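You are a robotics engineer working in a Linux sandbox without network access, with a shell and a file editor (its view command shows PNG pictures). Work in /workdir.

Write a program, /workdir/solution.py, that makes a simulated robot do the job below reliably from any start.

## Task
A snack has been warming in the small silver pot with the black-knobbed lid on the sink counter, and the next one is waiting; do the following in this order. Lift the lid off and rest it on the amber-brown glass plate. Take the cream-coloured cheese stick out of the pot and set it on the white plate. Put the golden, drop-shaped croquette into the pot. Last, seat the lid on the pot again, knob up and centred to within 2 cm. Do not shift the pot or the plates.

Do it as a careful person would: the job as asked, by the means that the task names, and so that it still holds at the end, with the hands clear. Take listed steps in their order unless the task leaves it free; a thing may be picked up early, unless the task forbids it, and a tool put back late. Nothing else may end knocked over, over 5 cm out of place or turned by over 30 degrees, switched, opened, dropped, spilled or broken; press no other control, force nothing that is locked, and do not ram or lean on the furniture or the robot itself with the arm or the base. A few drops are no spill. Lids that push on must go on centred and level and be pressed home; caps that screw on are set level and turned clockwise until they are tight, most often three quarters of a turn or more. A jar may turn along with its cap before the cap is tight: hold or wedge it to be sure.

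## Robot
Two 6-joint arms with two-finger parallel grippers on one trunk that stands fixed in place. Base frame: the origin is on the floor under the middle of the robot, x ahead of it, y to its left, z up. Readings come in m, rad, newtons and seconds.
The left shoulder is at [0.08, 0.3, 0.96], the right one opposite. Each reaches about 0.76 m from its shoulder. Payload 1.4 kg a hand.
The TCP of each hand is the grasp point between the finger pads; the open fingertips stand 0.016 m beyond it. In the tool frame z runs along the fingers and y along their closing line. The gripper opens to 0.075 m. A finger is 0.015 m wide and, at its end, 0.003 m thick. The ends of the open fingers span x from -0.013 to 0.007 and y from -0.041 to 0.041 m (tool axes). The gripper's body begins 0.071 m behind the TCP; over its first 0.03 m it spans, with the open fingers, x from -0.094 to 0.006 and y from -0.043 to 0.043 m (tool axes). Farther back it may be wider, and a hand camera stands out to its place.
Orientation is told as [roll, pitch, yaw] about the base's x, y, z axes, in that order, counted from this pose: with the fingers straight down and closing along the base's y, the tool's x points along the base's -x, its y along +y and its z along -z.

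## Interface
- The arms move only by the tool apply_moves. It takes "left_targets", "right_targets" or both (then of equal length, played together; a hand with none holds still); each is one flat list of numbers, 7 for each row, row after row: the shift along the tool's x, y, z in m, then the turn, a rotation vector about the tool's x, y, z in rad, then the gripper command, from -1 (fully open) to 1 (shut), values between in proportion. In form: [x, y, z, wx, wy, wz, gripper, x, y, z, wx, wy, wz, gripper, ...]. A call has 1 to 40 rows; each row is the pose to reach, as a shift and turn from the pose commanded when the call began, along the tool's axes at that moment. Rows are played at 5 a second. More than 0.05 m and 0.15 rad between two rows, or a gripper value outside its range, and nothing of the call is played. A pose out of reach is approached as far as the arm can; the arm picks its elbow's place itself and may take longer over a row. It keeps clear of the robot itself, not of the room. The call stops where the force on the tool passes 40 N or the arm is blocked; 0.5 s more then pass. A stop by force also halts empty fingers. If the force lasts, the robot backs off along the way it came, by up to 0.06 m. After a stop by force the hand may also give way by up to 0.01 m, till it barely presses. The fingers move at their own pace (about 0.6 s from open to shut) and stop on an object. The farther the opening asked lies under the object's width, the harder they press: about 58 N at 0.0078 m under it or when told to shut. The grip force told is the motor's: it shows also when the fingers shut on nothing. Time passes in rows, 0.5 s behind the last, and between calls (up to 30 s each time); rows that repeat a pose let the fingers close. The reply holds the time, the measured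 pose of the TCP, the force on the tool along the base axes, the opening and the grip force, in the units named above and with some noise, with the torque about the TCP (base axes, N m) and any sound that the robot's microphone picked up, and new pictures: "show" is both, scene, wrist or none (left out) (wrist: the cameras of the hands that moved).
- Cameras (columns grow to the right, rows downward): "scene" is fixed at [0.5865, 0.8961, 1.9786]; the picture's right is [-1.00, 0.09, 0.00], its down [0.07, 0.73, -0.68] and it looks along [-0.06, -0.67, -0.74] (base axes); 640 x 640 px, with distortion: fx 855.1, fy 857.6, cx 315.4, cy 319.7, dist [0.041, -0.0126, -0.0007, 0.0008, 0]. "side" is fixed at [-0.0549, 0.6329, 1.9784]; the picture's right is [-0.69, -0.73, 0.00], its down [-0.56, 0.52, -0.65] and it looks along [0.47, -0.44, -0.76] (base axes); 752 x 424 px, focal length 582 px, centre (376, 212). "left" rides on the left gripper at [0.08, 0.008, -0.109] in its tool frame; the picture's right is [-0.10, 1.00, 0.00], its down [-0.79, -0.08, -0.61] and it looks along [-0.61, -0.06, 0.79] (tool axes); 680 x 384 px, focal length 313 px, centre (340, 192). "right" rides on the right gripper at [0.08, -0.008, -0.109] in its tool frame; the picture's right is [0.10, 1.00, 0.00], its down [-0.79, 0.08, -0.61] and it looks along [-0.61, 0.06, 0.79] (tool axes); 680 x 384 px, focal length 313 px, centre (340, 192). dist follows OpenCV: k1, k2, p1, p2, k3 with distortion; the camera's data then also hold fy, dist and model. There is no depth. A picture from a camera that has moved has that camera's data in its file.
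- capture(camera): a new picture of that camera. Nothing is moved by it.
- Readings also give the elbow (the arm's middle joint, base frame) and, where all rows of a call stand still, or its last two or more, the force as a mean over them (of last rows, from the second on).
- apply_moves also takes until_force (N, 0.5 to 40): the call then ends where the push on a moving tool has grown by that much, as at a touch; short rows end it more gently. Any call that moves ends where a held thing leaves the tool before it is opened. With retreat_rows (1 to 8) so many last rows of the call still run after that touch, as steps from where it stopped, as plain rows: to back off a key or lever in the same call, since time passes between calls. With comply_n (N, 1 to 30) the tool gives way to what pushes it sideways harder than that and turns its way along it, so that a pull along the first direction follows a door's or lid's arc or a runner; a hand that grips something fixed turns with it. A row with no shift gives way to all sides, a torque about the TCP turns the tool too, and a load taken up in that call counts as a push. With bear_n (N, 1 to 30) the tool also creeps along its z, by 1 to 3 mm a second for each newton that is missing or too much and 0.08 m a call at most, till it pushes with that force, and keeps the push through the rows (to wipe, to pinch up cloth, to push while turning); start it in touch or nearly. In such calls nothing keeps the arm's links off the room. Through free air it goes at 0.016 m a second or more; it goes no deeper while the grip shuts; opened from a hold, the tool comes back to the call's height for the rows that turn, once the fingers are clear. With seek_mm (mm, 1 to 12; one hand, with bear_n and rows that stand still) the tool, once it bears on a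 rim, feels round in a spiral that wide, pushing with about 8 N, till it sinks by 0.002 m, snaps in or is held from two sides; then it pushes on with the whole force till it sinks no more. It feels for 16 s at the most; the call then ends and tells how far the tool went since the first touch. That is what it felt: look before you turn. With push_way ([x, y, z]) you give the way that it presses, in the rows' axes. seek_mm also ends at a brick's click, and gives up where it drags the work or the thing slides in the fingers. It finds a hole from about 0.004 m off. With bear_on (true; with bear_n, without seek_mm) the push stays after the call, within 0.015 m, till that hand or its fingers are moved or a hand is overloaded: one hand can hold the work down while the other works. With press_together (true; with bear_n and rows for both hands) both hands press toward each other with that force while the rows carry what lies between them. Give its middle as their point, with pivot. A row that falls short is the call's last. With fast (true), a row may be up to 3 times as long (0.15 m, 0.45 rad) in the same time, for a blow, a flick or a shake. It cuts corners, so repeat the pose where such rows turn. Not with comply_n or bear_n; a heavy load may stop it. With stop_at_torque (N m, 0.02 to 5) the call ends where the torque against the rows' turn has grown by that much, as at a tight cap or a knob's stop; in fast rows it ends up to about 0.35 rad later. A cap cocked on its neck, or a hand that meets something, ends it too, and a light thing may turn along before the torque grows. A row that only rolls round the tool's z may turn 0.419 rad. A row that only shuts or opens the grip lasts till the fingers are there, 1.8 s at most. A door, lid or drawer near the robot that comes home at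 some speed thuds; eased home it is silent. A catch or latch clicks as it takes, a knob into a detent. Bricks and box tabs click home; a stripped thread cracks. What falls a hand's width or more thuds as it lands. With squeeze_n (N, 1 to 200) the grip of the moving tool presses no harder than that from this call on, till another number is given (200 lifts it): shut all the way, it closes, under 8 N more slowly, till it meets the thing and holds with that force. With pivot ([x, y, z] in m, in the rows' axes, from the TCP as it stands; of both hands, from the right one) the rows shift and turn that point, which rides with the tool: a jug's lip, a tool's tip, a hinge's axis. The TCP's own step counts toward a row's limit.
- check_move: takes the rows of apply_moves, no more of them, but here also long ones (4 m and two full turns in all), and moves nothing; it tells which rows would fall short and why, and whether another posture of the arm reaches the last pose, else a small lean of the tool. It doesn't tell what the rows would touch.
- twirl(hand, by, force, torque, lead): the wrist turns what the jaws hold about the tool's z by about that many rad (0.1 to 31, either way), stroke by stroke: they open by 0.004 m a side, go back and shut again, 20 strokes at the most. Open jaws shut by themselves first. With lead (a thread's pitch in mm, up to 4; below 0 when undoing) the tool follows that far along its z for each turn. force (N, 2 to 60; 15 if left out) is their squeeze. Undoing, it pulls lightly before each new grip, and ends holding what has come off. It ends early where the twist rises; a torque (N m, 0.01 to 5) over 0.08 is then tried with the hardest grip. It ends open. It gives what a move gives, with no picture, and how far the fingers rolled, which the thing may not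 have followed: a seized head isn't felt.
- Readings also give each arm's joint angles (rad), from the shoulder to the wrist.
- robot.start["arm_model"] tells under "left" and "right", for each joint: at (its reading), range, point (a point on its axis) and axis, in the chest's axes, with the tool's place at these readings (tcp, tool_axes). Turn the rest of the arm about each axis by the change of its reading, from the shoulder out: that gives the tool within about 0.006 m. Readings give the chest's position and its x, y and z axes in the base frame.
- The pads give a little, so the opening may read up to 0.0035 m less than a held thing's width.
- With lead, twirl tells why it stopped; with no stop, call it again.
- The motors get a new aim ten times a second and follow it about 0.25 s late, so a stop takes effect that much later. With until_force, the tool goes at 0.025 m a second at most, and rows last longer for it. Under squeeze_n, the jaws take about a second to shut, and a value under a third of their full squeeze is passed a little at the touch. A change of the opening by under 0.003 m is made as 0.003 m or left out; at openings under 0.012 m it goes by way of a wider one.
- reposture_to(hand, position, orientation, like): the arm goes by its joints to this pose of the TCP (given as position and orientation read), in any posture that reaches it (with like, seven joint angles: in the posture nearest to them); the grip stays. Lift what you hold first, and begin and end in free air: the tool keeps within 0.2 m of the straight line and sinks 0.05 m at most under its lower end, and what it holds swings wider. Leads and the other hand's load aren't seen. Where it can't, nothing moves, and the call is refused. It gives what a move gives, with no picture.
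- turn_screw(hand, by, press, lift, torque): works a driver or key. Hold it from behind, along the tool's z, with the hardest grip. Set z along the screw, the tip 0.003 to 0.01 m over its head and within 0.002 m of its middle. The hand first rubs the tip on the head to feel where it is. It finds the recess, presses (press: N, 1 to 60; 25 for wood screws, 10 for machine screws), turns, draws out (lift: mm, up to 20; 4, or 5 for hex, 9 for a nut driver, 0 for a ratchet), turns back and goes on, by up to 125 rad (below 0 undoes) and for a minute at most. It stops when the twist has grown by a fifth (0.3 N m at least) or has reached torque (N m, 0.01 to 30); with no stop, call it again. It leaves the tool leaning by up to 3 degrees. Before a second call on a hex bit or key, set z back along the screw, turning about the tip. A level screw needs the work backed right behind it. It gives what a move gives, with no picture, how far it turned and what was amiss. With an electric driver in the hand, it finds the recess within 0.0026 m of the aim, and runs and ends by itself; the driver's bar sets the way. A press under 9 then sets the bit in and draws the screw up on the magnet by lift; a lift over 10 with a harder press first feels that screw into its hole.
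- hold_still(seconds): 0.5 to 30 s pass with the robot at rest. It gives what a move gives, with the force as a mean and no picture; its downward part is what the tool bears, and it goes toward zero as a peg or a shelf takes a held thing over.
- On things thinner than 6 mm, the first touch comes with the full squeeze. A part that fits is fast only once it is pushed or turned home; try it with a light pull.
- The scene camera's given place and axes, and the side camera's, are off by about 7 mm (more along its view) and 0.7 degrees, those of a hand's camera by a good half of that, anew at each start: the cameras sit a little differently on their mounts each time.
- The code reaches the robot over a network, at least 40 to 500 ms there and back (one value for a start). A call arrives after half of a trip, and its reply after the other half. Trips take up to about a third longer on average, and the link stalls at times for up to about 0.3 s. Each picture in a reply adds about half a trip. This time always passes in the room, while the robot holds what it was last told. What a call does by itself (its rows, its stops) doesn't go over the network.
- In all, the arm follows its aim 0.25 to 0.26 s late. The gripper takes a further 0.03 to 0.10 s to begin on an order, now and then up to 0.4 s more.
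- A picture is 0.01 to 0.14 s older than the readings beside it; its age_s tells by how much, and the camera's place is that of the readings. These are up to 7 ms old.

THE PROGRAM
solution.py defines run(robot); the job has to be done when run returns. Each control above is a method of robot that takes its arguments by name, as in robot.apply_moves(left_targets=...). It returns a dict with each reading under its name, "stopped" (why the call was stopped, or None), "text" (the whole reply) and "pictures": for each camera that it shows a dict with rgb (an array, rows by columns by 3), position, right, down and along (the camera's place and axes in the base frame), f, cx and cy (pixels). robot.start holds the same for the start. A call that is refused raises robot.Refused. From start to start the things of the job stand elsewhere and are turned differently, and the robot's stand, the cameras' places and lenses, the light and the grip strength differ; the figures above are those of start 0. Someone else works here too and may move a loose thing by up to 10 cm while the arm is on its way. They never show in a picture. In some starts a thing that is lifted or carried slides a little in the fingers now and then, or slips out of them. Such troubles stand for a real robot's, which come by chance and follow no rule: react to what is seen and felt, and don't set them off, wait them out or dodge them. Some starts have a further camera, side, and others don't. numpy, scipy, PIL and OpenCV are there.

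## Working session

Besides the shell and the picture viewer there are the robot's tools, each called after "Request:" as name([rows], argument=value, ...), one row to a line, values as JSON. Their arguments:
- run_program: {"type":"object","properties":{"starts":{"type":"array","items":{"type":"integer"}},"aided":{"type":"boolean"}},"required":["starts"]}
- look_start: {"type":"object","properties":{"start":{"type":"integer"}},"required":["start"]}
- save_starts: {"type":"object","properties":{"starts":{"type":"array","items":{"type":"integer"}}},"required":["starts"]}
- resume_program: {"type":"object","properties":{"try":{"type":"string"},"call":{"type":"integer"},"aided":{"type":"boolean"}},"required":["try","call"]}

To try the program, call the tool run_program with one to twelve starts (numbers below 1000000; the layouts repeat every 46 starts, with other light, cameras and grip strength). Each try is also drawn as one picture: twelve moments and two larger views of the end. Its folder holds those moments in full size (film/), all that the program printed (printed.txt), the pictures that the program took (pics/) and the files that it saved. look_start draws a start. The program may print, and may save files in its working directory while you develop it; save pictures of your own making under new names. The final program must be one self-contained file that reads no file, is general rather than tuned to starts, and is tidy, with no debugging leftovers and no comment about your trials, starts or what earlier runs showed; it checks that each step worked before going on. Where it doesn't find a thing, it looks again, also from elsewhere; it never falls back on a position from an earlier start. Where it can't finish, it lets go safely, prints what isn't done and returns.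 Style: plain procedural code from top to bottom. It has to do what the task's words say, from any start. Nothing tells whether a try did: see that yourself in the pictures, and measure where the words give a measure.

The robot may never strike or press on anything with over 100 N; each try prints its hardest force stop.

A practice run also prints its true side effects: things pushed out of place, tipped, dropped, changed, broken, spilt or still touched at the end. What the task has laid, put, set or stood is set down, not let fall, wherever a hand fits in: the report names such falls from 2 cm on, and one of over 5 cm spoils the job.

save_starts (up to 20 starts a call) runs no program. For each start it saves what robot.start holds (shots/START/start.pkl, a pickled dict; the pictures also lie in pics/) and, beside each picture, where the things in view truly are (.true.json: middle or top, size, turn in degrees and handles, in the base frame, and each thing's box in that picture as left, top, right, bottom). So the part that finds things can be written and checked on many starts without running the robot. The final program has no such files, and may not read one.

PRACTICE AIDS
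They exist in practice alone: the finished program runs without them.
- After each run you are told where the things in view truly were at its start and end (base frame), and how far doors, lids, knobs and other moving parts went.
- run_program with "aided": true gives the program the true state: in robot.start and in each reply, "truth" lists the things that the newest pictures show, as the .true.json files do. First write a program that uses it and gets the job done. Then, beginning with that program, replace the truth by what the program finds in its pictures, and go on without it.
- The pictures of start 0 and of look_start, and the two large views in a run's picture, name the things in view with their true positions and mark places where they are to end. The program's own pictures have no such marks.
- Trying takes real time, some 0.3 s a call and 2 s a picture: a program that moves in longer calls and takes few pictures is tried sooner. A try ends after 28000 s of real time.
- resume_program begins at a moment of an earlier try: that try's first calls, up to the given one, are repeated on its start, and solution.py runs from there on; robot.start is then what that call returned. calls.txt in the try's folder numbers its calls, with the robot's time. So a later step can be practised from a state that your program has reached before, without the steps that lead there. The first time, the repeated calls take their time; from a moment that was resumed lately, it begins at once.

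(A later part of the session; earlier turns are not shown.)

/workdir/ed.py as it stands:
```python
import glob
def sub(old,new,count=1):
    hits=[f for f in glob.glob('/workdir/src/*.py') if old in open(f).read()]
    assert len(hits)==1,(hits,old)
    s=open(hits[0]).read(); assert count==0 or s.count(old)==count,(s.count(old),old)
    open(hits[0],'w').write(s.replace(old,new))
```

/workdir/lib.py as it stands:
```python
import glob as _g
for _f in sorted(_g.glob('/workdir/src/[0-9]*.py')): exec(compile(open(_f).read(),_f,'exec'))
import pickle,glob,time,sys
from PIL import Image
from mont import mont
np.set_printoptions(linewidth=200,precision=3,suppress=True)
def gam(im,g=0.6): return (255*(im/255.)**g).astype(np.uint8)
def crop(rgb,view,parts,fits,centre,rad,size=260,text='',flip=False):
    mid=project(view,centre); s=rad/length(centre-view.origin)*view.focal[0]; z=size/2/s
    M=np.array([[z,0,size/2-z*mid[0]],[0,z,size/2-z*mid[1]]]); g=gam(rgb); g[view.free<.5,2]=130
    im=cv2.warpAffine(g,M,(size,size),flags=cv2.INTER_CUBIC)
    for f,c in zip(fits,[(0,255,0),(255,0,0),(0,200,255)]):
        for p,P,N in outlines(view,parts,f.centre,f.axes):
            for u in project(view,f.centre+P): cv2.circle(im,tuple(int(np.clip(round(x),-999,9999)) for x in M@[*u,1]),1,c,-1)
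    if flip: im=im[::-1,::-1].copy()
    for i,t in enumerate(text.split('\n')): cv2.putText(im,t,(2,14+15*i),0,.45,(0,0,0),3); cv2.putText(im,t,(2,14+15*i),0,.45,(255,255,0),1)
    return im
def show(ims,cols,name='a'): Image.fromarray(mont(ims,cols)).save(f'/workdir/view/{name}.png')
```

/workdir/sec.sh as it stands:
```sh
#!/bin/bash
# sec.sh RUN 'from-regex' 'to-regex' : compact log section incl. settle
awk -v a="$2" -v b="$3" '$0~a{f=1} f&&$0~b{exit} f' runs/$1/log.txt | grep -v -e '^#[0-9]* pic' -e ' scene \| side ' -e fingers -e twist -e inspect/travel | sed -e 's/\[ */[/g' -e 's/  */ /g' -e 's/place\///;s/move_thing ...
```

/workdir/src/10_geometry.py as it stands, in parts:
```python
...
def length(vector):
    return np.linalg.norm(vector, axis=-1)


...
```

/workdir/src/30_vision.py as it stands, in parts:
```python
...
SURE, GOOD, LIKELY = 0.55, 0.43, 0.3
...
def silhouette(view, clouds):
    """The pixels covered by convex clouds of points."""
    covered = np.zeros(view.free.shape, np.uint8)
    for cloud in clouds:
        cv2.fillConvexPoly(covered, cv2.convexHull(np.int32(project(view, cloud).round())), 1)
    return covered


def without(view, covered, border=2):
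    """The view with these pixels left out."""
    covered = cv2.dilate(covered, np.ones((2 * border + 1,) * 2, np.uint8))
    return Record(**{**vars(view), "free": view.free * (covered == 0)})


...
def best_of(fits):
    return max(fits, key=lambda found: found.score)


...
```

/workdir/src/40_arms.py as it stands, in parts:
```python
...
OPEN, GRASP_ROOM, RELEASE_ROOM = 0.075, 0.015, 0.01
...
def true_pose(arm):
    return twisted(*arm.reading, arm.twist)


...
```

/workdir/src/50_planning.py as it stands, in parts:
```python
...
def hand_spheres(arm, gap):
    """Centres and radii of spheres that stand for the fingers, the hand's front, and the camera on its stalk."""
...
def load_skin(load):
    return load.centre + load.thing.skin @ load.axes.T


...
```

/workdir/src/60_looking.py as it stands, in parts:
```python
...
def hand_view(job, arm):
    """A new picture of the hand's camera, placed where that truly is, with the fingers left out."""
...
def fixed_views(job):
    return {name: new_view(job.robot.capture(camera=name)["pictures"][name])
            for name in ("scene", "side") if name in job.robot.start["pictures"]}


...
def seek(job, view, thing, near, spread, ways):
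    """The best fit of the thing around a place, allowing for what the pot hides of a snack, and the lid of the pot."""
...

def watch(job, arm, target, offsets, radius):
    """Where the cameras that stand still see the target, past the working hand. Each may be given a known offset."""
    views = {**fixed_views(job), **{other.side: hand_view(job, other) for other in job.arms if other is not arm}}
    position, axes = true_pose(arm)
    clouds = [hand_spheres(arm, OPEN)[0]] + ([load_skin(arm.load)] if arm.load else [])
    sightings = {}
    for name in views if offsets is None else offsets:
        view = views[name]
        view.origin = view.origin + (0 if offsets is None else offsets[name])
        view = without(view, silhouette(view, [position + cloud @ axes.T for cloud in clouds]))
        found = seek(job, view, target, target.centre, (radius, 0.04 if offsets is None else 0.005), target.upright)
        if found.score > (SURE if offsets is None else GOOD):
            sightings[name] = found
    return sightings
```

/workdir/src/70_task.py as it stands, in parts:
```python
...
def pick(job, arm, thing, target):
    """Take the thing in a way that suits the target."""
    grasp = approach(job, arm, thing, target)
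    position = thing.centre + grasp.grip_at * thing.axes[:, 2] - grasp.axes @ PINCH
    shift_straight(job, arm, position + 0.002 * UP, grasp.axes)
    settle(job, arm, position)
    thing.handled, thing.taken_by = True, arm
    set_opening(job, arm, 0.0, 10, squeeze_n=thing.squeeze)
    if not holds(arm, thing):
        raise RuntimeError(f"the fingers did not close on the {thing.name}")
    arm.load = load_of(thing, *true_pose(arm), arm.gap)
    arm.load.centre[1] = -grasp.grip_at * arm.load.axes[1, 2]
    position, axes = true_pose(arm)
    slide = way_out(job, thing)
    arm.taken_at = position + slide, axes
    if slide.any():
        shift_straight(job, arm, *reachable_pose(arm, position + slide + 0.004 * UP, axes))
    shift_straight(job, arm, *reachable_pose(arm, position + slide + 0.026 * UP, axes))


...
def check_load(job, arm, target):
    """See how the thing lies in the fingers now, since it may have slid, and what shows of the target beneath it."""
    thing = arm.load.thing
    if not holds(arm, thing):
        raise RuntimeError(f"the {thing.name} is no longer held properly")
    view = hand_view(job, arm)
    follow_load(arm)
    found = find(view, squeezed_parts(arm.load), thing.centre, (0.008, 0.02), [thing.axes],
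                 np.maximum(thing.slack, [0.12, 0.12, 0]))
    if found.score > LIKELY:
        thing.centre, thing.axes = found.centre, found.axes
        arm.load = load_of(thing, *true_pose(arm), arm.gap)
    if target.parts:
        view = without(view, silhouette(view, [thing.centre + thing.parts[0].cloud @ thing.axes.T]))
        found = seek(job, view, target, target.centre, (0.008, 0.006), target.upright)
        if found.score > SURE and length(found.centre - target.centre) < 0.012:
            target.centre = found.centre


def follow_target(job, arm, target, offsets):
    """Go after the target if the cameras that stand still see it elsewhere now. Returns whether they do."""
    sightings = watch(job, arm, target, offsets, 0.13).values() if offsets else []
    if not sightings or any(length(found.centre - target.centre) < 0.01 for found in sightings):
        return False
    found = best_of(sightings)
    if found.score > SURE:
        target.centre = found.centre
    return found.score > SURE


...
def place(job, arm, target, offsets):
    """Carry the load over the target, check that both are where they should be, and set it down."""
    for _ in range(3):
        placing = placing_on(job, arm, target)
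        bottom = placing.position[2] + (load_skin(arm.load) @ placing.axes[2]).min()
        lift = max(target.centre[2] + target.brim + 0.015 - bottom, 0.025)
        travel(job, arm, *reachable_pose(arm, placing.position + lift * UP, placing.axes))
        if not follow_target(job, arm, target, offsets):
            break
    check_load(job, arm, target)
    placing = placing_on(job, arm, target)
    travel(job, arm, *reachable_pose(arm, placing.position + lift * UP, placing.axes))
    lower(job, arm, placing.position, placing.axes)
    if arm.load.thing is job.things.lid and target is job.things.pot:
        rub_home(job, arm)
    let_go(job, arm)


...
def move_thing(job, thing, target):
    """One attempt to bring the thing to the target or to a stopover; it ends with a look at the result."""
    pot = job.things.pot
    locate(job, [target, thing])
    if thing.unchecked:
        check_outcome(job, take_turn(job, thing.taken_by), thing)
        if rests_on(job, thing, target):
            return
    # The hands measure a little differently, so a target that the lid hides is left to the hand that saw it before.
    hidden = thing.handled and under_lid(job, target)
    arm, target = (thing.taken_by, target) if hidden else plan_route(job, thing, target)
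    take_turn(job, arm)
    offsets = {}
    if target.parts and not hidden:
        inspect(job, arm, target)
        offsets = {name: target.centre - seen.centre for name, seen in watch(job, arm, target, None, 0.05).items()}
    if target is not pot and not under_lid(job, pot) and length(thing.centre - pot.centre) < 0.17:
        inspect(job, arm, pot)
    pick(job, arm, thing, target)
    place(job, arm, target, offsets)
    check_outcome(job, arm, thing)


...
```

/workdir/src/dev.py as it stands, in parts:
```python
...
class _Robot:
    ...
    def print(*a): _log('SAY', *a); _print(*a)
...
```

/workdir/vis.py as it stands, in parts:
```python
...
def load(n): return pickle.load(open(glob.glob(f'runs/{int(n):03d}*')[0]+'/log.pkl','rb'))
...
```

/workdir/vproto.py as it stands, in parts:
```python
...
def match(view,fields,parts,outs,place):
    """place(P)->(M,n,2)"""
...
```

```bash
cd /workdir && cat > e1.py <<'EOF'
from ed import sub
sub('''    thing.handled, thing.taken_by = True, arm
''','''    thing.handled, thing.taken_by, thing.slack = True, arm, np.maximum(thing.slack, [0.15, 0.15, 0])
''')
sub('''(0.008, 0.02), [thing.axes],
                 np.maximum(thing.slack, [0.12, 0.12, 0]))
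''','''(0.008, 0.02), [thing.axes], thing.slack)
''')
s=open('src/60_looking.py').read()
s=s[:s.index('def watch(')]+'''def still_views(job, arm, offsets):
    """Pictures of the cameras that stand still, each placed by its offset, without the working hand and its load."""
    views = {**fixed_views(job), **{other.side: hand_view(job, other) for other in job.arms if other is not arm}}
    position, axes = true_pose(arm)
    clouds = [hand_spheres(arm, OPEN)[0]] + ([load_skin(arm.load)] if arm.load else [])
    for name, view in views.items():
        view.origin = view.origin + offsets.get(name, 0)
        yield name, without(view, silhouette(view, [position + cloud @ axes.T for cloud in clouds]))


def camera_offsets(job, arm, target):
    """For each camera that stands still and sees the target, the shift that makes it agree with the working hand."""
    sightings = {name: seek(job, view, target, target.centre, (0.05, 0.04), target.upright)
                 for name, view in still_views(job, arm, {})}
    return {name: target.centre - found.centre for name, found in sightings.items() if found.score > SURE}


'''
open('src/60_looking.py','w').write(s)
sub('''    sightings = watch(job, arm, target, offsets, 0.13).values() if offsets else []
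    if not sightings or any(length(found.centre - target.centre) < 0.01 for found in sightings):
        return False
    found = best_of(sightings)
    if found.score > SURE:
        target.centre = found.centre
    return found.score > SURE
''','''    views = [view for name, view in still_views(job, arm, offsets) if name in offsets]
    if any(seek(job, view, target, target.centre, (0.003, 0.003), target.upright).score > GOOD for view in views):
        return False
    found = best_of(seek(job, view, target, target.centre, (0.13, 0.005), target.upright) for view in views)
    moved = found.score > SURE and length(found.centre - target.centre) > 0.01
    if moved:
        target.centre = found.centre
    return moved
''')
sub('''        if not follow_target(job, arm, target, offsets):
''','''        if not offsets or not follow_target(job, arm, target, offsets):
''')
sub('''        offsets = {name: target.centre - seen.centre for name, seen in watch(job, arm, target, None, 0.05).items()}
''','''        offsets = camera_offsets(job, arm, target)
''')
EOF
python e1.py; ./sec.sh 019_start79 'plan cheese' 'plan croq' | head -120
```

```text
 plan cheese stick -> white plate left cost 7.1 pitch 64 grip 0.024 handles 4
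#37 t=68 r take_turn/park/travel 12 at [0.2623 -0.2996 1.1026] pitch 32 miss [2.3 0.4 2.6] gap 0.0749 0.1
 find27 pic14 left white 0.91/1.00 [0.6681 0.2661 0.9499] axis [-0.03 0.01 1. ] r0.05 err [0.4 -0. 5.4]
 find29 pic15 left white 0.89/0.93 [0.6651 0.2651 0.9452] axis [-0.02 0.01 1. ] r0.05 err [-2.7 -0.9 0.7]
 find33 pic18 right white 0.81/0.96 [0.6663 0.2574 0.9452] axis [-0.02 -0.01 1. ] r0.05 err [-1.5 -8.5 0.7]
 find35 pic19 left pot 0.71/1.00 [0.6388 -0.0951 0.9244] axis [0.01 0.01 1. ] r0.05 err [-6. -3.9 3.9]
 find37 pic20 left pot 0.71/0.95 [0.6382 -0.0954 0.923 ] axis [0.01 0. 1. ] r0.05 err [-6.5 -4.3 2.5]
 find39 pic21 left stick 0.79/0.56 [0.6423 -0.0736 0.9632] axis [-0. 0.01 1. ] yaw 4 r0.05 err [-0.7 -2.6 2.2]
 plan cheese stick -> white plate left cost 14.9 pitch 64 grip 0.031 handles 4
#51 t=87 l pick/approach/travel 8 at [0.5969 -0.0491 1.0258] pitch 64 miss [-0.1 1.5 9.6] gap 0.0611 0.2
 find40 pic22 left pot 0.61/0.74 [0.6416 -0.0938 0.9197] axis [0.01 -0.01 1. ] r0.03 err [-2.9 -3.1 -0.8]
 find41 pic22 left stick 0.06/0.29 [0.6385 -0.0795 0.9707] axis [0. 0. 1.] yaw 3 r0.03 err [-4.5 -8.5 9.7]
#53 t=90 l pick/shift_straight 8 at [0.6402 -0.0703 1.0034] pitch 65 miss [-1.1 -1.3 7.4] gap 0.0611 0.1
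#54 t=91 l pick/settle 3 at [0.6417 -0.0702 0.9954] pitch 65 miss [0.4 -1.2 1.4] lead [0.5 0.5 -3. ] gap 0.0611 0.1
 TRUE stick [0.644, -0.07, 0.961] tilt 1 yaw -85.0 
#55 t=95 l pick/set_opening 10 at [0.6411 -0.0693 0.9948] pitch 64 miss [-0.1 -0.3 0.8] lead [0.5 0.5 -3. ] gap 0.0403 3.3
 TRUE stick [0.646, -0.062, 0.961] tilt 0 yaw -96.0 
 !! stopped in row 5 (left hand): the held thing left the tool; the commanded pose is now the measured one ['stopped in row 5 (left hand): the held thing left t
#56 t=98 l pick/shift_straight 5 at [0.6396 -0.0704 1.0239] pitch 65 miss [0. 0. 0.] gap 0.0134 0.1
SAY Setback: stopped in row 5 (left hand): the held thing left the tool; the commanded pose is now the measured one.
#57 t=100 l do_step/recover/set_opening 6 at [0.6397 -0.0703 1.0241] pitch 66 miss [0.1 0.1 0.2] gap 0.0 21.1
#58 t=102 l recover/let_go/set_opening 5 at [0.6397 -0.0704 1.0241] pitch 66 miss [0.1 0. 0.2] gap 0.0189 0.1
 TRUE stick [0.644, -0.061, 0.961] tilt 0 yaw -99.0 
#59 t=104 l let_go/withdraw/shift_straight 10 at [0.5958 -0.0468 1.065 ] pitch 65 miss [1.8 0.3 -9.2] gap 0.0189 0.2
 find43 pic23 left stick 0.79/0.54 [0.6479 -0.0674 0.9613] axis [-0.01 0.02 1. ] yaw -7 r0.05 err [3.9 -6.4 0.3]
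 plan cheese stick -> white plate NONE ((7, 14),)
 plan cheese stick -> counter right cost 4.8 pitch 52 grip 0.018 handles 4
#62 t=112 l take_turn/park/travel 16 at [0.263 0.3007 1.1009] pitch 32 miss [3. 0.7 0.9] gap 0.0749 0.0
 find45 pic24 right pot 0.75/1.00 [0.6396 -0.0851 0.9242] axis [0.01 -0. 1. ] r0.05 err [-5.2 5.8 3.7]
 find46 pic25 right pot 0.75/0.96 [0.6466 -0.089 0.9246] axis [-0. -0.01 1. ] r0.05 err [1.5 1.7 4.1]
 find47 pic26 right stick 0.81/0.66 [0.6442 -0.0565 0.9654] axis [-0.01 0.01 1. ] yaw -10 r0.05 err [0.2 4.5 4.4]
 plan cheese stick -> counter right cost 8.9 pitch 64 grip 0.018 handles 4
#69 t=124 r pick/approach/travel 15 at [0.6292 -0.1032 1.0152] pitch 64 miss [2. 1.1 8.1] gap 0.0509 0.1
 find48 pic27 right pot 0.31/0.65 [0.6624 -0.0958 0.9258] axis [-0.05 0.06 1. ] r0.03 err [15.7 -2.7 5.2]
 find49 pic27 right stick 0.02/0.27 [0.6433 -0.0599 0.9719] axis [-0.01 0.01 1. ] yaw -11 r0.03 err [-0.7 1.1 10.9]
 find50 pic28 right stick 0.78/0.70 [0.6469 -0.0595 0.9652] axis [-0.01 -0. 1. ] yaw -11 r0.05 err [2.9 1.5 4.2]
 plan cheese stick -> counter right cost 6.4 pitch 56 grip 0.018 handles 4
#73 t=132 r pick/approach/travel 11 at [0.6228 -0.0979 1.0213] pitch 56 miss [0.8 1.6 7.6] gap 0.0547 0.0
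 find51 pic29 right pot 0.42/0.67 [0.6519 -0.1028 0.9123] axis [0.05 0.16 0.99] r0.03 err [8.7 -5.9 -8.7]
 find52 pic29 right stick 0.24/0.37 [0.6508 -0.0617 0.965 ] axis [-0.01 -0. 1. ] yaw -12 r0.03 err [6.8 -0.7 4. ]
#75 t=136 r pick/shift_straight 8 at [0.6457 -0.0654 0.9966] pitch 57 miss [1.8 -1.2 8.8] gap 0.0547 0.0
#76 t=137 r pick/settle 3 at [0.6467 -0.0629 0.9839] pitch 57 miss [2.9 1.4 -1.8] lead [-0.7 0.5 -3.6] gap 0.0547 0.1
#77 t=138 r pick/settle 3 at [0.6446 -0.0637 0.9861] pitch 56 miss [0.9 0.6 0.4] lead [-2. -0.1 -2.8] gap 0.0547 0.1
 TRUE stick [0.642, -0.057, 0.962] tilt 3 yaw -120.0 
#78 t=143 r pick/set_opening 10 at [0.6457 -0.0641 0.9877] pitch 57 miss [1.9 0.2 1.9] lead [-2. -0.1 -2.8] gap 0.0253 6.0
 TRUE stick [0.636, -0.054, 0.988] tilt 3 yaw -120.0 
#79 t=145 r pick/shift_straight 5 at [0.6467 -0.0663 1.0156] pitch 56 miss [1.1 -2.2 2. ] gap 0.0253 6.2
 TRUE stick [0.568, -0.008, 0.965] tilt 4 yaw -147.0 
#80 t=149 r travel 17 at [0.5564 -0.002 0.9954] pitch 54 miss [0.5 0.4 -9.6] gap 0.0253 5.9
 find53 pic30 right other 0.67/0.69 [0.5587 0.0004 0.9733] axis [0.04 0.01 1. ] r0.01
 TRUE stick [0.569, -0.01, 0.963] tilt 4 yaw -147.0 
#82 t=151 r travel 2 at [0.5569 -0.003 0.9938] pitch 55 miss [0.3 0. -10.8] gap 0.0253 6.1
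 TRUE stick [0.574, -0.007, 0.958] tilt 3 yaw -147.0 
#83 t=152 r lower/shift_straight 4 at [0.5607 -0.001 0.9885] pitch 56 miss [3.8 1.8 -0.1] gap 0.0253 6.9
 TRUE stick [0.573, -0.008, 0.958] tilt 2 yaw -147.0 
#84 t=154 r lower/settle 3 at [0.5596 -0.0019 0.9878] pitch 58 miss [2.3 0.8 7.1] lead [-1.6 -0.8 0.7] gap 0.0253 6.0
 TRUE stick [0.574, -0.008, 0.958] tilt 1 yaw -147.0 
#85 t=155 r lower/settle 3 at [0.5592 -0.0018 0.9874] pitch 58 miss [1.8 0.8 6.7] lead [-2.6 -1.1 -2.4] gap 0.0253 7.0
 TRUE stick [0.573, -0.008, 0.958] tilt 1 yaw -147.0 
#86 t=156 r lower/settle 3 at [0.5586 -0.0023 0.987 ] pitch 59 miss [1.2 0.3 6.3] lead [-3.4 -1.5 -4. ] gap 0.0253 5.8
 TRUE stick [0.573, -0.009, 0.957] tilt 0 yaw -147.0 
#87 t=158 r let_go/set_opening 5 at [0.5573 -0.0031 0.9853] pitch 58 miss [0. -0.5 4.6] lead [-3.4 -1.5 -4. ] gap 0.0461 0.1
#88 t=161 r let_go/withdraw/shift_straight 11 at [0.5232 -0.0251 1.0399] pitch 58 miss [5.9 1.8 -0.8] gap 0.0461 0.1
 find54 pic31 right stick 0.81/1.00 [0.5752 0.0024 0.9559] axis [-0.02 -0.01 1. ] yaw 32 r0.05 err [2.2 11.4 -1.1]
SAY The cheese stick has to be taken once more to get to its place.
 plan cheese stick -> white plate left cost 1.8 pitch 48 grip 0.018 handles 4
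#91 t=169 r take_turn/park/travel 14 at [0.265 -0.2996 1.1041] pitch 32 miss [4.9 0.4 4.2] gap 0.0749 0.0
 find56 pic32 left white 0.93/1.00 [0.6616 0.2614 0.9434] axis [-0.01 -0. 1. ] r0.05 err [-6.3 -4.6 -1.1]
 find58 pic33 left white 0.88/0.96 [0.6647 0.2632 0.9441] axis [-0.01 -0. 1. ] r0.05 err [-3.2 -2.8 -0.4]
 find61 pic36 right white 0.80/1.00 [0.6752 0.2475 0.938 ] axis [-0.01 -0.01 1. ] r0.05 err [7.3 -18.4 -6.5]
 find63 pic37 left pot 0.68/1.00 [0.6387 -0.0937 0.9224] axis [0.01 0. 1. ] r0.05 err [-6.1 -2.6 1.9]
 find65 pic38 left pot 0.65/0.95 [0.6388 -0.0937 0.9226] axis [0.01 -0. 1. ] r0.05 err [-6. -2.7 2.1]
 find67 pic39 left stick 0.78/1.00 [0.5723 -0.011 0.9569] axis [-0. -0. 1.] yaw 36 r0.05 err [-0.7 -2. -0.1]
 plan cheese stick -> white plate left cost 1.2 pitch 48 grip 0.018 handles 4
#105 t=187 l pick/approach/travel 5 at [0.5366 0.0125 1.011 ] pitch 48 miss [0.5 1.6 -1.2] gap 0.0541 0.0
 find68 pic40 left stick 0.84/1.00 [0.5717 -0.0123 0.9594] axis [0. -0. 1.] yaw 35 r0.03 err [-1.3 -3.3 2.4]
#107 t=190 l pick/shift_straight 7 at [0.5657 -0.0082 0.9862] pitch 48 miss [-1.8 1.4 3.5] gap 0.0541 0.1
#108 t=191 l pick/settle 3 at [0.568 -0.0091 0.985 ] pitch 48 miss [0.5 0.5 4.3] lead [0.8 -0.6 -1.3] gap 0.0541 0.0
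#109 t=193 l pick/settle 3 at [0.569 -0.0097 0.984 ] pitch 49 miss [1.5 -0.1 3.3] lead [0.5 -0.8 -3.2] gap 0.0541 0.0
#110 t=194 l pick/settle 3 at [0.5669 -0.0087 0.9759] pitch 48 miss [-0.5 0.9 -4.8] lead [-0.1 -0.8 -4. ] gap 0.0541 0.0
#111 t=195 l pick/settle 3 at [0.5673 -0.0094 0.9796] pitch 48 miss [-0.2 0.2 -1.1] lead [0.1 -1.2 -2. ] gap 0.0541 0.0
 TRUE stick [0.574, -0.009, 0.958] tilt 0 yaw -146.0 
#112 t=199 l pick/set_opening 10 at [0.5675 -0.0099 0.9801] pitch 48 miss [0. -0.3 -0.6] lead [0.1 -1.2 -2. ] gap 0.0352 4.3
 TRUE stick [0.57, -0.006, 0.982] tilt 0 yaw -146.0 
#113 t=201 l pick/shift_straight 5 at [0.5642 -0.0075 1.0044] pitch 48 miss [-3.2 2.4 -1.7] gap 0.0352 4.9
 TRUE stick [0.66, 0.262, 0.993] tilt 3 yaw -118.0 
#114 t=206 l travel 20 at [0.6558 0.2636 1.0142] pitch 47 miss [-4. -1.1 -4. ] gap 0.0352 4.3
 find71 pic43 right white 0.76/0.87 [0.6649 0.2641 0.9451] axis [-0.01 -0.01 1. ] r0.13 err [-2.9 -1.8 0.6]
 find72 pic44 left other 0.67/0.70 [0.6598 0.262 0.9936] axis [0.06 0.01 1. ] r0.01
 find73 pic44 left white 0.86/0.39 [0.6661 0.2668 0.9448] axis [-0.01 -0.01 1. ] r0.01 err [-1.8 0.9 0.3]
 TRUE stick [0.662, 0.264, 0.977] tilt 2 yaw -117.0 
#119 t=209 l travel 2 at [0.6579 0.266 0.9989] pitch 48 miss [-2.5 -1.6 -18.9] gap 0.0352 4.4
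 TRUE stick [0.664, 0.265, 0.965] tilt 0 yaw -116.0 
#120 t=210 l lower/shift_straight 4 at [0.6598 0.2663 0.9858] pitch 49 miss [-0.6 -1.3 -11. ] gap 0.0352 3.8
 TRUE stick [0.665, 0.265, 0.965] tilt 0 yaw -116.0 
#121 t=212 l lower/settle 3 at [0.6608 0.2666 0.9861] pitch 50 miss [0.2 -1. -2.7] lead [0.2 0.6 5.3] gap 0.0352 3.7
 TRUE stick [0.664, 0.266, 0.965] tilt 0 yaw -114.0 
#122 t=213 l lower/settle 3 at [0.6603 0.2671 0.9858] pitch 50 miss [-0.3 -0.5 -3. ] lead [0.2 1. 6.4] gap 0.0352 2.8
 TRUE stick [0.663, 0.267, 0.965] tilt 0 yaw -112.0 
#123 t=215 l lower/settle 3 at [0.6589 0.2681 0.9859] pitch 49 miss [-1.7 0.5 -2.9] lead [0.3 1.2 7.7] gap 0.0349 1.5
 TRUE stick [0.662, 0.268, 0.965] tilt 1 yaw -93.0 
 !! stopped in row 3 (left hand): the held thing left the tool; the commanded pose is now the measured one ['stopped in row 3 (left hand): the held thing left t
#124 t=216 l lower/settle 3 at [0.6634 0.2678 1.0007] pitch 51 miss [0. 0. 0.] gap 0.0282 3.0
SAY Setback: stopped in row 3 (left hand): the held thing left the tool; the commanded pose is now the measured one.
#125 t=218 l do_step/recover/set_opening 6 at [0.6634 0.2678 1.0007] pitch 51 miss [0. 0. 0.] gap 0.0282 2.2
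 TRUE stick [0.565, -0.001, 0.966] tilt 6 yaw -121.0 
 TRUE white [0.667, 0.264, 0.934] tilt 0 yaw 95.0 
#126 t=223 l do_step/recover/travel 22 at [0.5665 -0.0067 1.0024] pitch 48 miss [-0.9 3.2 2.3] gap 0.0282 2.1
 TRUE stick [0.568, -0.003, 0.96] tilt 12 yaw -121.0 
#127 t=224 l recover/lower/shift_straight 3 at [0.5717 -0.0102 0.995 ] pitch 49 miss [4.2 -0.3 5.9] gap 0.0282 2.5
 TRUE stick [0.569, -0.004, 0.96] tilt 13 yaw -120.0 
#128 t=226 l recover/lower/settle 3 at [0.5733 -0.0115 0.9934] pitch 51 miss [5.7 -1.5 12.3] lead [-1.8 0.1 -1.9] gap 0.0282 2.8
 TRUE stick [0.567, -0.002, 0.96] tilt 10 yaw -121.0 
#129 t=227 l recover/lower/settle 3 at [0.5694 -0.0096 0.9931] pitch 51 miss [1.8 0.4 12. ] lead [-4. 0.8 -4. ] gap 0.0282 2.7
 TRUE stick [0.562, 0.001, 0.957] tilt 0 yaw -121.0 
 !! None ["left hand out of reach, approached as far as the arm can: row 1 (row 1: the arm can't take that pose from this posture; short by 0.0 m and 0.052 rad)
#130 t=229 l recover/let_go/set_opening 5 at [0.5706 -0.0088 0.9944] pitch 52 miss [0. 0. 0.] gap 0.0749 0.0
SAY Setback: a pose was out of the left hand's reach.
#131 t=232 l recover/let_go/set_opening 5 at [0.5706 -0.0088 0.9944] pitch 52 miss [0. 0. 0.] gap 0.0749 0.1
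#132 t=235 l let_go/withdraw/shift_straight 11 at [0.5376 0.0112 1.048 ] pitch 51 miss [3.2 -1.6 -5.9] gap 0.0749 0.1
```

```bash
cd /workdir && cat > t_x.py <<'EOF'
import glob,re
out=[]
for d in sorted(glob.glob('runs/01[2-9]*')):
    try: L=open(d+'/log.txt').read().split('\n')
    except: continue
    plan=None
    for i,l in enumerate(L):
        if '    plan ' in l and 'cost' in l: plan=l
        if 'pick/set_opening' in l and plan and 'cheese' in plan:
            gap=float(l.split('gap')[1].split()[0]); pre=[x for x in L[:i] if ' gap ' in x][-1]; pre=float(pre.split('gap')[1].split()[0]); ev=''
            for m in L[i+1:]:
                if 'let_go' in m: break
                if '!!' in m: ev+='!'+m[6:60].split('):')[-1][:22]
                if 'DROP' in m: ev+='DROP'
                if ' gap ' in m: g2=m.split('gap')[1].split()[0]
            m=re.search(r'cost (\S+) pitch (\S+) grip (\S+)',plan)
            out.append((pre,f"{d[6:].replace('_start','.')} c{m[1]} p{m[2]} g{m[3][3:]} {1000*pre:.0f}>{1000*gap:.0f}>{1000*float(g2):.0f}{ev}"))
print(' | '.join(o[1] for o in sorted(out)))
EOF
python t_x.py
```

```text
19.19 c6.1 p56 g24 47>26>26 | 18.32 c5.5 p44 g18 47>27>27 | 18.48 c5.1 p52 g24 47>29>29 | 19.32 c5.5 p44 g18 47>29>29 | 19.48 c5.1 p52 g24 47>29>29 | 17.20 c5.5 p44 g24 48>26>26 | 17.25 c3.1 p36 g18 48>26>26 | 18.47 c4.2 p48 g24 48>27>27 | 18.52 c4.3 p48 g24 48>26>26 | 18.52 c6.8 p48 g24 48>28>0 | 18.64 c3.5 p32 g18 48>28>28 | 16.0 c9.0 p60 g24 48>28>28 | 17.24 c5.7 p44 g24 48>26>26 | 18.55 c3.7 p52 g18 48>27>27 | 18.59 c3.9 p40 g24 48>26>0!None ['heard: thud'] | 19.51 c7.8 p60 g24 48>27>27 | 19.96 c3.9 p44 g18 48>27>0 | 18.35 c5.2 p52 g24 49>28>28 | 16.19 c6.2 p56 g24 49>28>28 | 17.8 c4.9 p44 g24 49>28>28 | 17.9 c7.5 p52 g24 49>29>29 | 18.29 c5.1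 p48 g24 49>26>26 | 18.55 c7.4 p52 g24 49>27>0 | 19.54 c5.0 p44 g24 49>27>27 | 18.53 c7.2 p52 g24 49>24>0 | 16.16 c2.7 p32 g18 49>28>28 | 16.15 c8.3 p60 g24 50>29>26 | 18.34 c5.1 p48 g24 50>29>29 | 16.5 c9.6 p60 g24 50>28>28 | 17.28 c4.2 p40 g24 50>28>28 | 19.60 c2.6 p40 g18 50>29>29 | 17.11 c7.3 p52 g24 50>28>29 | 16.27 c9.6 p60 g24 51>27>27 | 19.58 c7.5 p52 g24 51>28>28 | 19.79 c1.3 p44 g18 51>28>28 | 16.17 c8.3 p60 g24 51>28>28 | 17.21 c6.2 p52 g24 51>28>28 | 18.59 c7.3 p44 g00 51>28>28 | 18.50 c4.5 p44 g24 51>28>28 | 19.47 c5.1 p48 g24 51>27>27 | 16.23 c9.4 p60 g24 51>30>27 | 16.30 c3.5 p28 g18 51>27>27 | 17.26 c7.0 p52 g24 52>29>29 | 16.14 c16.7 p76 g31 52>29>25 | 19.60 c16.4 p52 g18 53>0>37 | 17.22 c5.1 p48 g24 53>26>26 | 19.60 c15.4 p52 g00 54>0>37 | 16.31 c10.0 p64 g24 54>26>26 | 17.12 c7.3 p52 g24 54>28>28 | 18.47 c4.9 p48 g24 54>35>28! the held thing left t | 19.60 c16.1 p52 g00 54>0>37 | 19.60 c16.3 p52 g00 54>0>37 | 19.79 c1.2 p48 g18 54>35>28! the held thing left t!None ["left hand out o | 19.79 c6.4 p56 g18 55>25>25 | 19.60 c3.5 p68 g24 56>37>37 | 19.60 c16.4 p52 g00 57>0>37 | 16.31 c16.2 p52 g018 57>27>27 | 19.77 c16.8 p52 g018 58>30>25 | 16.15 c10.2 p60 g24 58>37>28! the held thing left t | 19.56 c5.8 p40 g24 58>36>36 | 17.10 c6.1 p40 g24 58>38>38 | 19.77 c9.5 p64 g24 58>39>29 | 16.33 c14.4 p64 g31 59>40>40 | 19.79 c14.9 p64 g31 61>40>0! the held thing left t
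```

```bash
cd /workdir && cat t_plan.py; OMP_NUM_THREADS=1 timeout 550 python t_plan.py > /tmp/p0.txt; cat > e1.py <<'EOF'
from ed import sub
sub('''        costs += ((pitch - 30) / 45) ** 2 + 20 * closing[:, 2] + (widths - thing.width) / 0.008
''','''        by_corners = thing.square * closing[:, :2].min(1)
        costs += ((pitch - 30) / 45) ** 2 + 24 * closing[:, 2] + (by_corners / 0.22) ** 2
''')
EOF
python e1.py;  OMP_NUM_THREADS=1 timeout 550 python t_plan.py > /tmp/p1.txt; head -5 /tmp/p0.txt
```

```text
from lib import *
from kin import truth
from multiprocessing import Pool
def setup(s):
    st=pickle.load(open(f'shots/{s}/start.pkl','rb')); T=truth(s)
    job=Record(robot=None,things=new_things(),arms=[new_arm(st,x) for x in ('left','right')]); th=job.things
    y=np.radians(T['pot']['yaw']); th.pot.heading=y; th.stick.axes=turn(y*UP)
    T.setdefault('stick',{'centre':list(np.array(T['pot']['centre'])+.02*level(y+np.pi/2))})
    for n,t in vars(th).items(): t.centre=np.array(list(T[n[:4] if n=='croquette' else n]['centre'][:2])+[t.height])
    return job
def desc(g): return 'p%2.0f r%3.0f'%(np.degrees(np.arccos(-g.axes[2,2])),np.degrees(np.arcsin(g.axes[2,1])))
def one(s):
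    job=setup(s); th=job.things; row=[]; t0=time.time()
    for a,B in ((th.lid,th.amber),(th.stick,th.white),(th.croquette,th.pot),(th.lid,th.pot)):
      for _ in range(3):
        arm,b=plan_route(job,a,B); g=plan_grasp(job,[arm],a,b)
        if not g: row.append('%-62s'%'NONE'); a.centre=b.centre+.02*UP; break
        L=load_of(a,g.position,g.axes,g.gap-GRASP_ROOM); p=plan_placing(job,g.arm,L,b)
        c1=clearance(job,g.arm,g.position[None],g.axes[None],g.gap)[0]; c2=clearance(job,g.arm,p.position[None],p.axes[None],p.gap,a)[0]
        a.centre,a.axes=p.position+p.axes@L.centre,p.axes@L.axes
        if a is th.lid: row.append('%s c%4.1f/%4.1f'%(g.arm.side[0],g.cost,p.cost)); break
        row.append('%s %s/%s g%2.0f w%2.0f c%4.1f/%4.1f r%2.0f/%2.0f off%2.0f t%2.0f z%3.0f'%(g.arm.side[0],desc(g),desc(p),g.grip_at*1000,g.gap*1000,g.cost,p.cost,c1*1000,c2*1000,1000*length((a.centre-b.centre)[:2]),np.degrees(angle_between(a.axes[:,2],UP)),1000*(a.centre[2]+(a.skin@a.axes.T)[:,2].min()-.92))+(' STOP %s'%a.centre[:2] if b is not B else ''))
        if b is B: break
        a.axes=turn_onto(a.axes[:,2],UP)@a.axes
    return '%2d '%s+' | '.join(row)+' %.1fs'%(time.time()-t0)
if __name__=='__main__':
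    with Pool(2) as P: print('\n'.join(P.map(one,[int(x) for x in sys.argv[1:]] or range(36),1)))
 0 r c 2.0/ 0.0 | l p60 r  4/p60 r  4 g24 w52 c10.3/ 2.1 r 3/41 off20 t 0 z 10 | l p52 r  0/p52 r -0 g 1 w59 c 1.8/ 4.2 r 7/ 6 off32 t 0 z  9 | r c 2.0/ 0.0 6.1s
 1 r c 1.6/ 0.0 | l p48 r  0/p48 r -0 g24 w50 c 6.2/ 0.5 r 5/53 off20 t 0 z 10 | r p44 r  0/p46 r  0 g 1 w59 c 1.7/ 3.3 r 7/ 7 off32 t 2 z  9 | r c 1.6/ 0.0 4.0s
 2 r c 1.6/ 0.0 | l p48 r  0/p48 r  0 g24 w50 c 5.9/ 0.5 r 5/53 off20 t 0 z 10 | r p40 r  0/p42 r  0 g 1 w59 c 1.6/ 2.0 r 7/10 off32 t 2 z  9 | r c 1.5/ 0.0 3.0s
 3 r c 1.0/ 0.0 | r p48 r  0/p48 r  0 g18 w57 c 4.2/ 0.5 r 8/42 off20 t 0 z 10 | r p12 r  0/p12 r  0 g 1 w59 c 1.5/ 0.1 r 7/11 off 0 t 0 z  4 | r c 1.0/ 0.0 1.8s
 4 r c 1.6/ 0.0 | l p44 r  0/p44 r  0 g24 w49 c 5.4/ 0.0 r 7/53 off 0 t 0 z 10 | l p44 r  0/p44 r  0 g 1 w59 c 1.7/ 2.3 r 7/ 9 off32 t 0 z  9 | r c 1.5/ 0.0 3.0s
```

```bash
cd /workdir && python - <<'EOF'
for a,b in zip(open('/tmp/p0.txt'),open('/tmp/p1.txt')):
    A,B=a.split('|')[1:-2],b.split('|')[1:-2]
    if [x[:28] for x in A]!=[x[:28] for x in B] or any(int(x.split(' w')[1][:2])>53 for x in B): print(a[:2],'|'.join(x[:62] for x in A),'\n->','|'.join(x[:62] for x in B))
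EOF
```

```text
 3  r p48 r  0/p48 r  0 g18 w57 c 4.2/ 0.5 r 8/42 off20 t 0 z 10  
->  r p48 r  0/p48 r  0 g24 w49 c 4.3/ 0.5 r 6/53 off20 t 0 z 10 
 7  l p56 r  0/p56 r -0 g24 w52 c 9.3/ 0.0 r 2/21 off 0 t 0 z 10  
->  l p56 r  0/p56 r  0 g24 w50 c 9.5/ 0.0 r 2/21 off 0 t 0 z 10 
10  l p44 r  3/p44 r  3 g24 w57 c 5.7/ 0.0 r 8/51 off 0 t 0 z 10  
->  l p48 r  0/p48 r  0 g24 w51 c 6.7/ 0.0 r 7/53 off 0 t 0 z 10 
12  l p48 r  7/p48 r  7 g24 w60 c 8.3/ 0.0 r 7/49 off 0 t 0 z 10  
->  l p52 r  0/p52 r -0 g24 w49 c 8.6/ 0.0 r 4/53 off 0 t 0 z 10 
15  l p60 r  4/p60 r  4 g24 w55 c11.9/ 0.9 r 2/40 off20 t 0 z 10  
->  l p60 r  4/p60 r  4 g24 w55 c12.7/ 0.9 r 2/40 off20 t 0 z 10 
17  l p56 r  0/p56 r  0 g24 w52 c 9.9/ 0.5 r 2/50 off20 t 0 z 10  
->  l p60 r  4/p60 r  4 g24 w53 c10.6/ 0.0 r 3/41 off 0 t 0 z 10 
27  l p60 r  9/p60 r  9 g24 w58 c11.5/ 0.1 r 3/42 off 0 t 0 z 10  
->  l p64 r  0/p64 r  0 g31 w48 c11.8/ 0.0 r 5/37 off 0 t 0 z 10 
30  l p28 r  0/p28 r  0 g18 w54 c 3.3/ 0.5 r 9/46 off20 t 0 z 10  
->  l p28 r  0/p28 r -0 g18 w49 c 3.8/ 0.5 r 8/47 off20 t 0 z 10 
31  r p64 r  4/p64 r  4 g24 w59 c 9.7/ 1.8 r 4/21 off 0 t 0 z  0 | l p68 r  0/p74 r  0 g24 w53 c 3.2/ 9.1 r10/10 off40 t 6 z 14  
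->  r p64 r  9/p64 r  9 g24 w53 c10.0/ 1.8 r 4/21 off 0 t 0 z  0 | l p68 r  0/p74 r  0 g24 w53 c 5.5/ 9.1 r10/10 off40 t 6 z 14 
33  r p48 r  0/p48 r -0 g24 w51 c 5.1/ 0.0 r 6/19 off 0 t 0 z  0 | l p48 r  0/p48 r  0 g18 w57 c 1.4/ 0.0 r12/47 off 0 t 0 z 10 | l p36 r  0/p36 r -0 g 1 w59 c 1.6/ 0.4 r 7/10 off 0 t 0 z  0  
->  r p48 r  0/p48 r -0 g24 w51 c 5.3/ 0.0 r 6/19 off 0 t 0 z  0 | l p48 r  0/p48 r  0 g18 w53 c 2.8/ 0.0 r10/47 off 0 t 0 z 10 | l p36 r  0/p36 r -0 g 1 w59 c 1.6/ 0.4 r 7/10 off 0 t 0 z  0 
```

```bash
cd /workdir && ./sec.sh 019_start51 'plan croq' 'plan lid' | tail -32
```

```text
 plan croquette -> pot left cost 3.1 pitch 28 grip 0.004 handles 176
#81 t=169 l pick/approach/travel 4 at [0.5442 0.1912 0.9945] pitch 28 miss [-4.3 1. 3.5] gap 0.0598 0.0
 find58 pic34 left croquette 0.77/1.00 [0.5746 0.1825 0.9391] axis [0.01 -0. 1. ] r0.03 err [5.7 6.5 1.1]
#83 t=171 l pick/shift_straight 7 at [0.5694 0.1835 0.9559] pitch 28 miss [-1.6 0.2 5.9] gap 0.0598 0.0
#84 t=173 l pick/settle 3 at [0.5722 0.1832 0.9499] pitch 29 miss [1.2 -0.1 2. ] lead [0.7 -0.1 -2.4] gap 0.0598 0.0
 TRUE croquette [0.569, 0.177, 0.948] tilt 0 yaw -35.0 
#85 t=177 l pick/set_opening 10 at [0.5716 0.1831 0.9487] pitch 28 miss [0.6 -0.2 0.8] lead [0.7 -0.1 -2.4] gap 0.0424 4.0
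 TRUE croquette [0.569, 0.177, 0.974] tilt 0 yaw -35.0 
#86 t=178 l pick/shift_straight 5 at [0.5695 0.1825 0.9757] pitch 28 miss [-2.1 -0.6 1. ] gap 0.0424 3.5
 TRUE croquette [0.662, 0.001, 1.041] tilt 38 yaw -54.0 
#87 t=183 l travel 18 at [0.662 0.0034 1.0372] pitch 67 miss [-1.1 2.7 -0.1] gap 0.0424 3.7
 find61 pic37 right pot 0.67/0.53 [0.6347 0.0059 0.92 ] axis [0.04 0.02 1. ] r0.13 err [2.3 6.7 -0.5]
 find62 pic38 left other 0.36/0.76 [0.6693 -0.0007 1.0319] axis [-0.53 0.27 0.8 ] r0.01
 find63 pic38 left pot 0.33/0.32 [0.6404 0.0095 0.919 ] axis [0.02 0.03 1. ] r0.01 err [7.1 10.5 -1.5]
 TRUE croquette [0.662, 0.001, 1.035] tilt 37 yaw -53.0 
#92 t=187 l travel 2 at [0.6622 0.0031 1.0313] pitch 66 miss [-1.1 2. 3.5] gap 0.0424 3.3
 TRUE croquette [0.662, -0.001, 0.973] tilt 31 yaw -52.0 
#93 t=190 l lower/shift_straight 9 at [0.662 0.003 0.9705] pitch 60 miss [-1.2 1.9 4.8] gap 0.0424 3.2
 TRUE croquette [0.666, -0.004, 0.971] tilt 33 yaw -53.0 
#94 t=191 l lower/settle 3 at [0.667 -0.0003 0.968 ] pitch 62 miss [3.9 -1.5 10.3] lead [0.5 -0.8 -1.4] gap 0.0424 3.9
 TRUE croquette [0.66, -0.005, 0.963] tilt 32 yaw -53.0 
 TRUE pot [0.634, 0.003, 0.958] tilt 0 yaw -3.0 
#95 t=193 l lower/settle 3 at [0.6627 0.0001 0.9584] pitch 61 miss [-0.5 -1.1 0.7] lead [-1.1 -0.2 -4. ] gap 0.0424 3.6
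 TRUE croquette [0.623, 0.012, 0.94] tilt 119 yaw -157.0 
 TRUE pot [0.633, 0.009, 0.958] tilt 0 yaw -5.0 
#96 t=194 l let_go/set_opening 5 at [0.6616 -0.0002 0.9587] pitch 61 miss [-1.6 -1.4 1. ] lead [-1.1 -0.2 -4. ] gap 0.0593 0.1
 TRUE croquette [0.62, 0.014, 0.94] tilt 119 yaw -158.0 
 TRUE pot [0.63, 0.01, 0.958] tilt 0 yaw -5.0 
#97 t=197 l let_go/withdraw/shift_straight 11 at [0.6392 0.0097 1.0142] pitch 59 miss [0.7 -1.8 -14. ] gap 0.0593 0.0
 find65 pic39 left pot 0.83/0.99 [0.6359 0.0206 0.9208] axis [0.01 0. 1. ] r0.05 err [6.1 10.6 0.3]
 find67 pic40 left pot 0.77/0.95 [0.6366 0.0215 0.9199] axis [0. -0. 1.] r0.05 err [6.7 11.5 -0.6]
 gold share 0.012
```

```bash
cd /workdir && cat > t_shift.py <<'EOF'
# where does the pot move?
import glob,re,sys,numpy as np
for d in sorted(glob.glob('runs/'+sys.argv[1])):
    try: L=open(d+'/log.txt').read().split('\n')
    except: continue
    last={}; out=[]; plan=''
    for i,l in enumerate(L):
        if '    plan ' in l: plan=l.split()[1][:4]
        m=re.match(r'\s+TRUE (pot|white|amber) (\[.*?\])',l)
        if m:
            c=np.array(eval(m[2]))
            if m[1] in last and np.linalg.norm(c-last[m[1]])>.0019:
                nxt=[x for x in L[i:] if x.startswith('#') and ' t=' in x][0]
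                out.append('%s %s:%s %.0f'%(m[1][0],plan,nxt.split()[3].split('/',1)[1].replace('shift_straight','ss'),1000*np.linalg.norm(c-last[m[1]])))
            last[m[1]]=c
    if out: print(d[6:],' | '.join(out))
EOF
python t_shift.py '01[6789]*'
```

```text
16_start0 p lid:inspect/travel 3 | p lid:travel 3
16_start15 p lid:inspect/travel 3
16_start17 p lid:travel 2
16_start30 p lid:travel 2
16_start31 w chee:park/travel 11 | p croq:inspect/travel 2 | p lid:travel 4
16_start33 a lid:park/travel 5 | p croq:inspect/travel 4 | p lid:travel 2
16_start5 p lid:place/travel 5 | p croq:inspect/travel 6 | p lid:travel 3
17_start11 p lid:place/rub_home 2 | p lid:place/rub_home 2
17_start12 p lid:place/rub_home 2
17_start20 p lid:place/rub_home 2
17_start21 p lid:lower/settle 2
17_start22 p lid:place/rub_home 3
17_start24 p lid:place/rub_home 2 | p lid:place/rub_home 2
17_start26 p lid:place/rub_home 2
17_start28 p lid:place/rub_home 2
17_start8 p lid:place/rub_home 2
18_start48 a lid:pick/ss 7 | a lid:place/travel 126 | a lid:place/travel 5 | a lid:place/travel 101 | a lid:place/travel 4 | a lid:lower/ss 11 | a lid:lower/settle 2 | a lid:let_go/set_opening 3 | a lid:pick/set_opening 10 | a lid:pick/ss 10 | a lid:place/travel 8 | a lid:place/travel 4 | p lid:place/rub_home 2
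19_start19 p lid:lower/settle 2
19_start48 p lid:pick/ss 2
19_start51 p croq:lower/settle 3 | p croq:let_go/set_opening 6 | p croq:withdraw/ss 3
19_start54 p lid:place/rub_home 2
19_start58 p lid:place/rub_home 2
19_start77 p lid:place/rub_home 2
19_start79 w chee:recover/travel 2
```

```bash
cd /workdir && cat > t_lat.py <<'EOF'
# lateral mismatch between the measured pot and the hand when the croquette goes in
import glob,re,sys,numpy as np
arr=lambda s:np.array([float(x) for x in s.replace(',',' ').split()])
out=[]
for d in sorted(glob.glob('runs/'+sys.argv[1])):
    try: L=open(d+'/log.txt').read().split('\n')
    except: continue
    plan=''
    for i,l in enumerate(L):
        if '    plan ' in l: plan=l.split()[1][:4]; side=l.split(' cost')[0].split()[-1]
        m=re.match(r'\s+find\d+ pic\d+ (left|right) pot (\S+)/(\S+) .* r(\S+) err \[(.*?)\]',l)
        if m and plan=='croq' and m[1]==side:
            if m[4]=='0.05': e=arr(m[5]); e2=''
            if m[4]=='0.01': e2=(float(m[2]),arr(m[5]))
        m=re.match(r'\s+TRUE croquette \[(.*?)\]',l)
        if m: c=arr(m[1])
        if plan=='croq' and 'place/lower/shift' in l:
            at=arr(re.search(r'at \[(.*?)\]',l)[1]); base=np.array([.06,.3 if side=='left' else -.3,0]); h=at-base; h[2]=0; h/=np.linalg.norm(h); a=np.cross([0,0,1],h)
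            out.append((int(l.split('pitch')[1].split()[0]),'%s%s %.0f'%(d[6:].replace('_start','.'),side[0],(e-1000*(at-c))@a)+(' (%.2f %.0f)'%(e2[0],(e2[1]-1000*(at-c))@a) if e2 else '')))
print(' | '.join(f'p{p} {s}' for p,s in sorted(out)))
EOF
python t_lat.py '01[789]*'
```

```text
p17 17.10r 0 (0.85 -2) | p17 17.25r -0 (0.74 -1) | p29 17.24l 1 (0.73 -2) | p30 18.64l -0 (0.80 1) | p33 17.21r 1 (0.77 -0) | p33 19.54r 1 (0.81 -2) | p37 19.19r -0 (0.75 -0) | p37 19.79l 1 | p38 19.48r 1 (0.71 -1) | p39 17.12r 3 (0.61 -0) | p39 17.28l 2 (0.67 1) | p39 19.58r 3 (0.70 -1) | p41 18.48r -0 (0.65 -1) | p41 18.59l 1 (0.79 -0) | p42 17.8l 1 (0.82 -1) | p43 18.34r 1 (0.32 1) | p43 19.47r -1 (0.63 -1) | p44 18.50l 2 (0.76 0) | p45 17.26l 7 (0.66 0) | p45 18.47r -0 (0.58 -0) | p46 17.20l 2 (0.70 0) | p47 19.56l -4 (0.74 -4) | p47 19.79r 10 (0.19 5) | p49 18.55l 2 (0.73 1) | p51 17.22l 2 (0.49 1) | p51 18.52r 2 (0.74 0) | p52 17.9l 5 (0.66 2) | p53 18.35l 2 (0.61 -0) | p54 17.11l 2 (0.70 1) | p60 19.51l 8 (0.33 9) | p60 19.77r 0 (0.64 -1)
```

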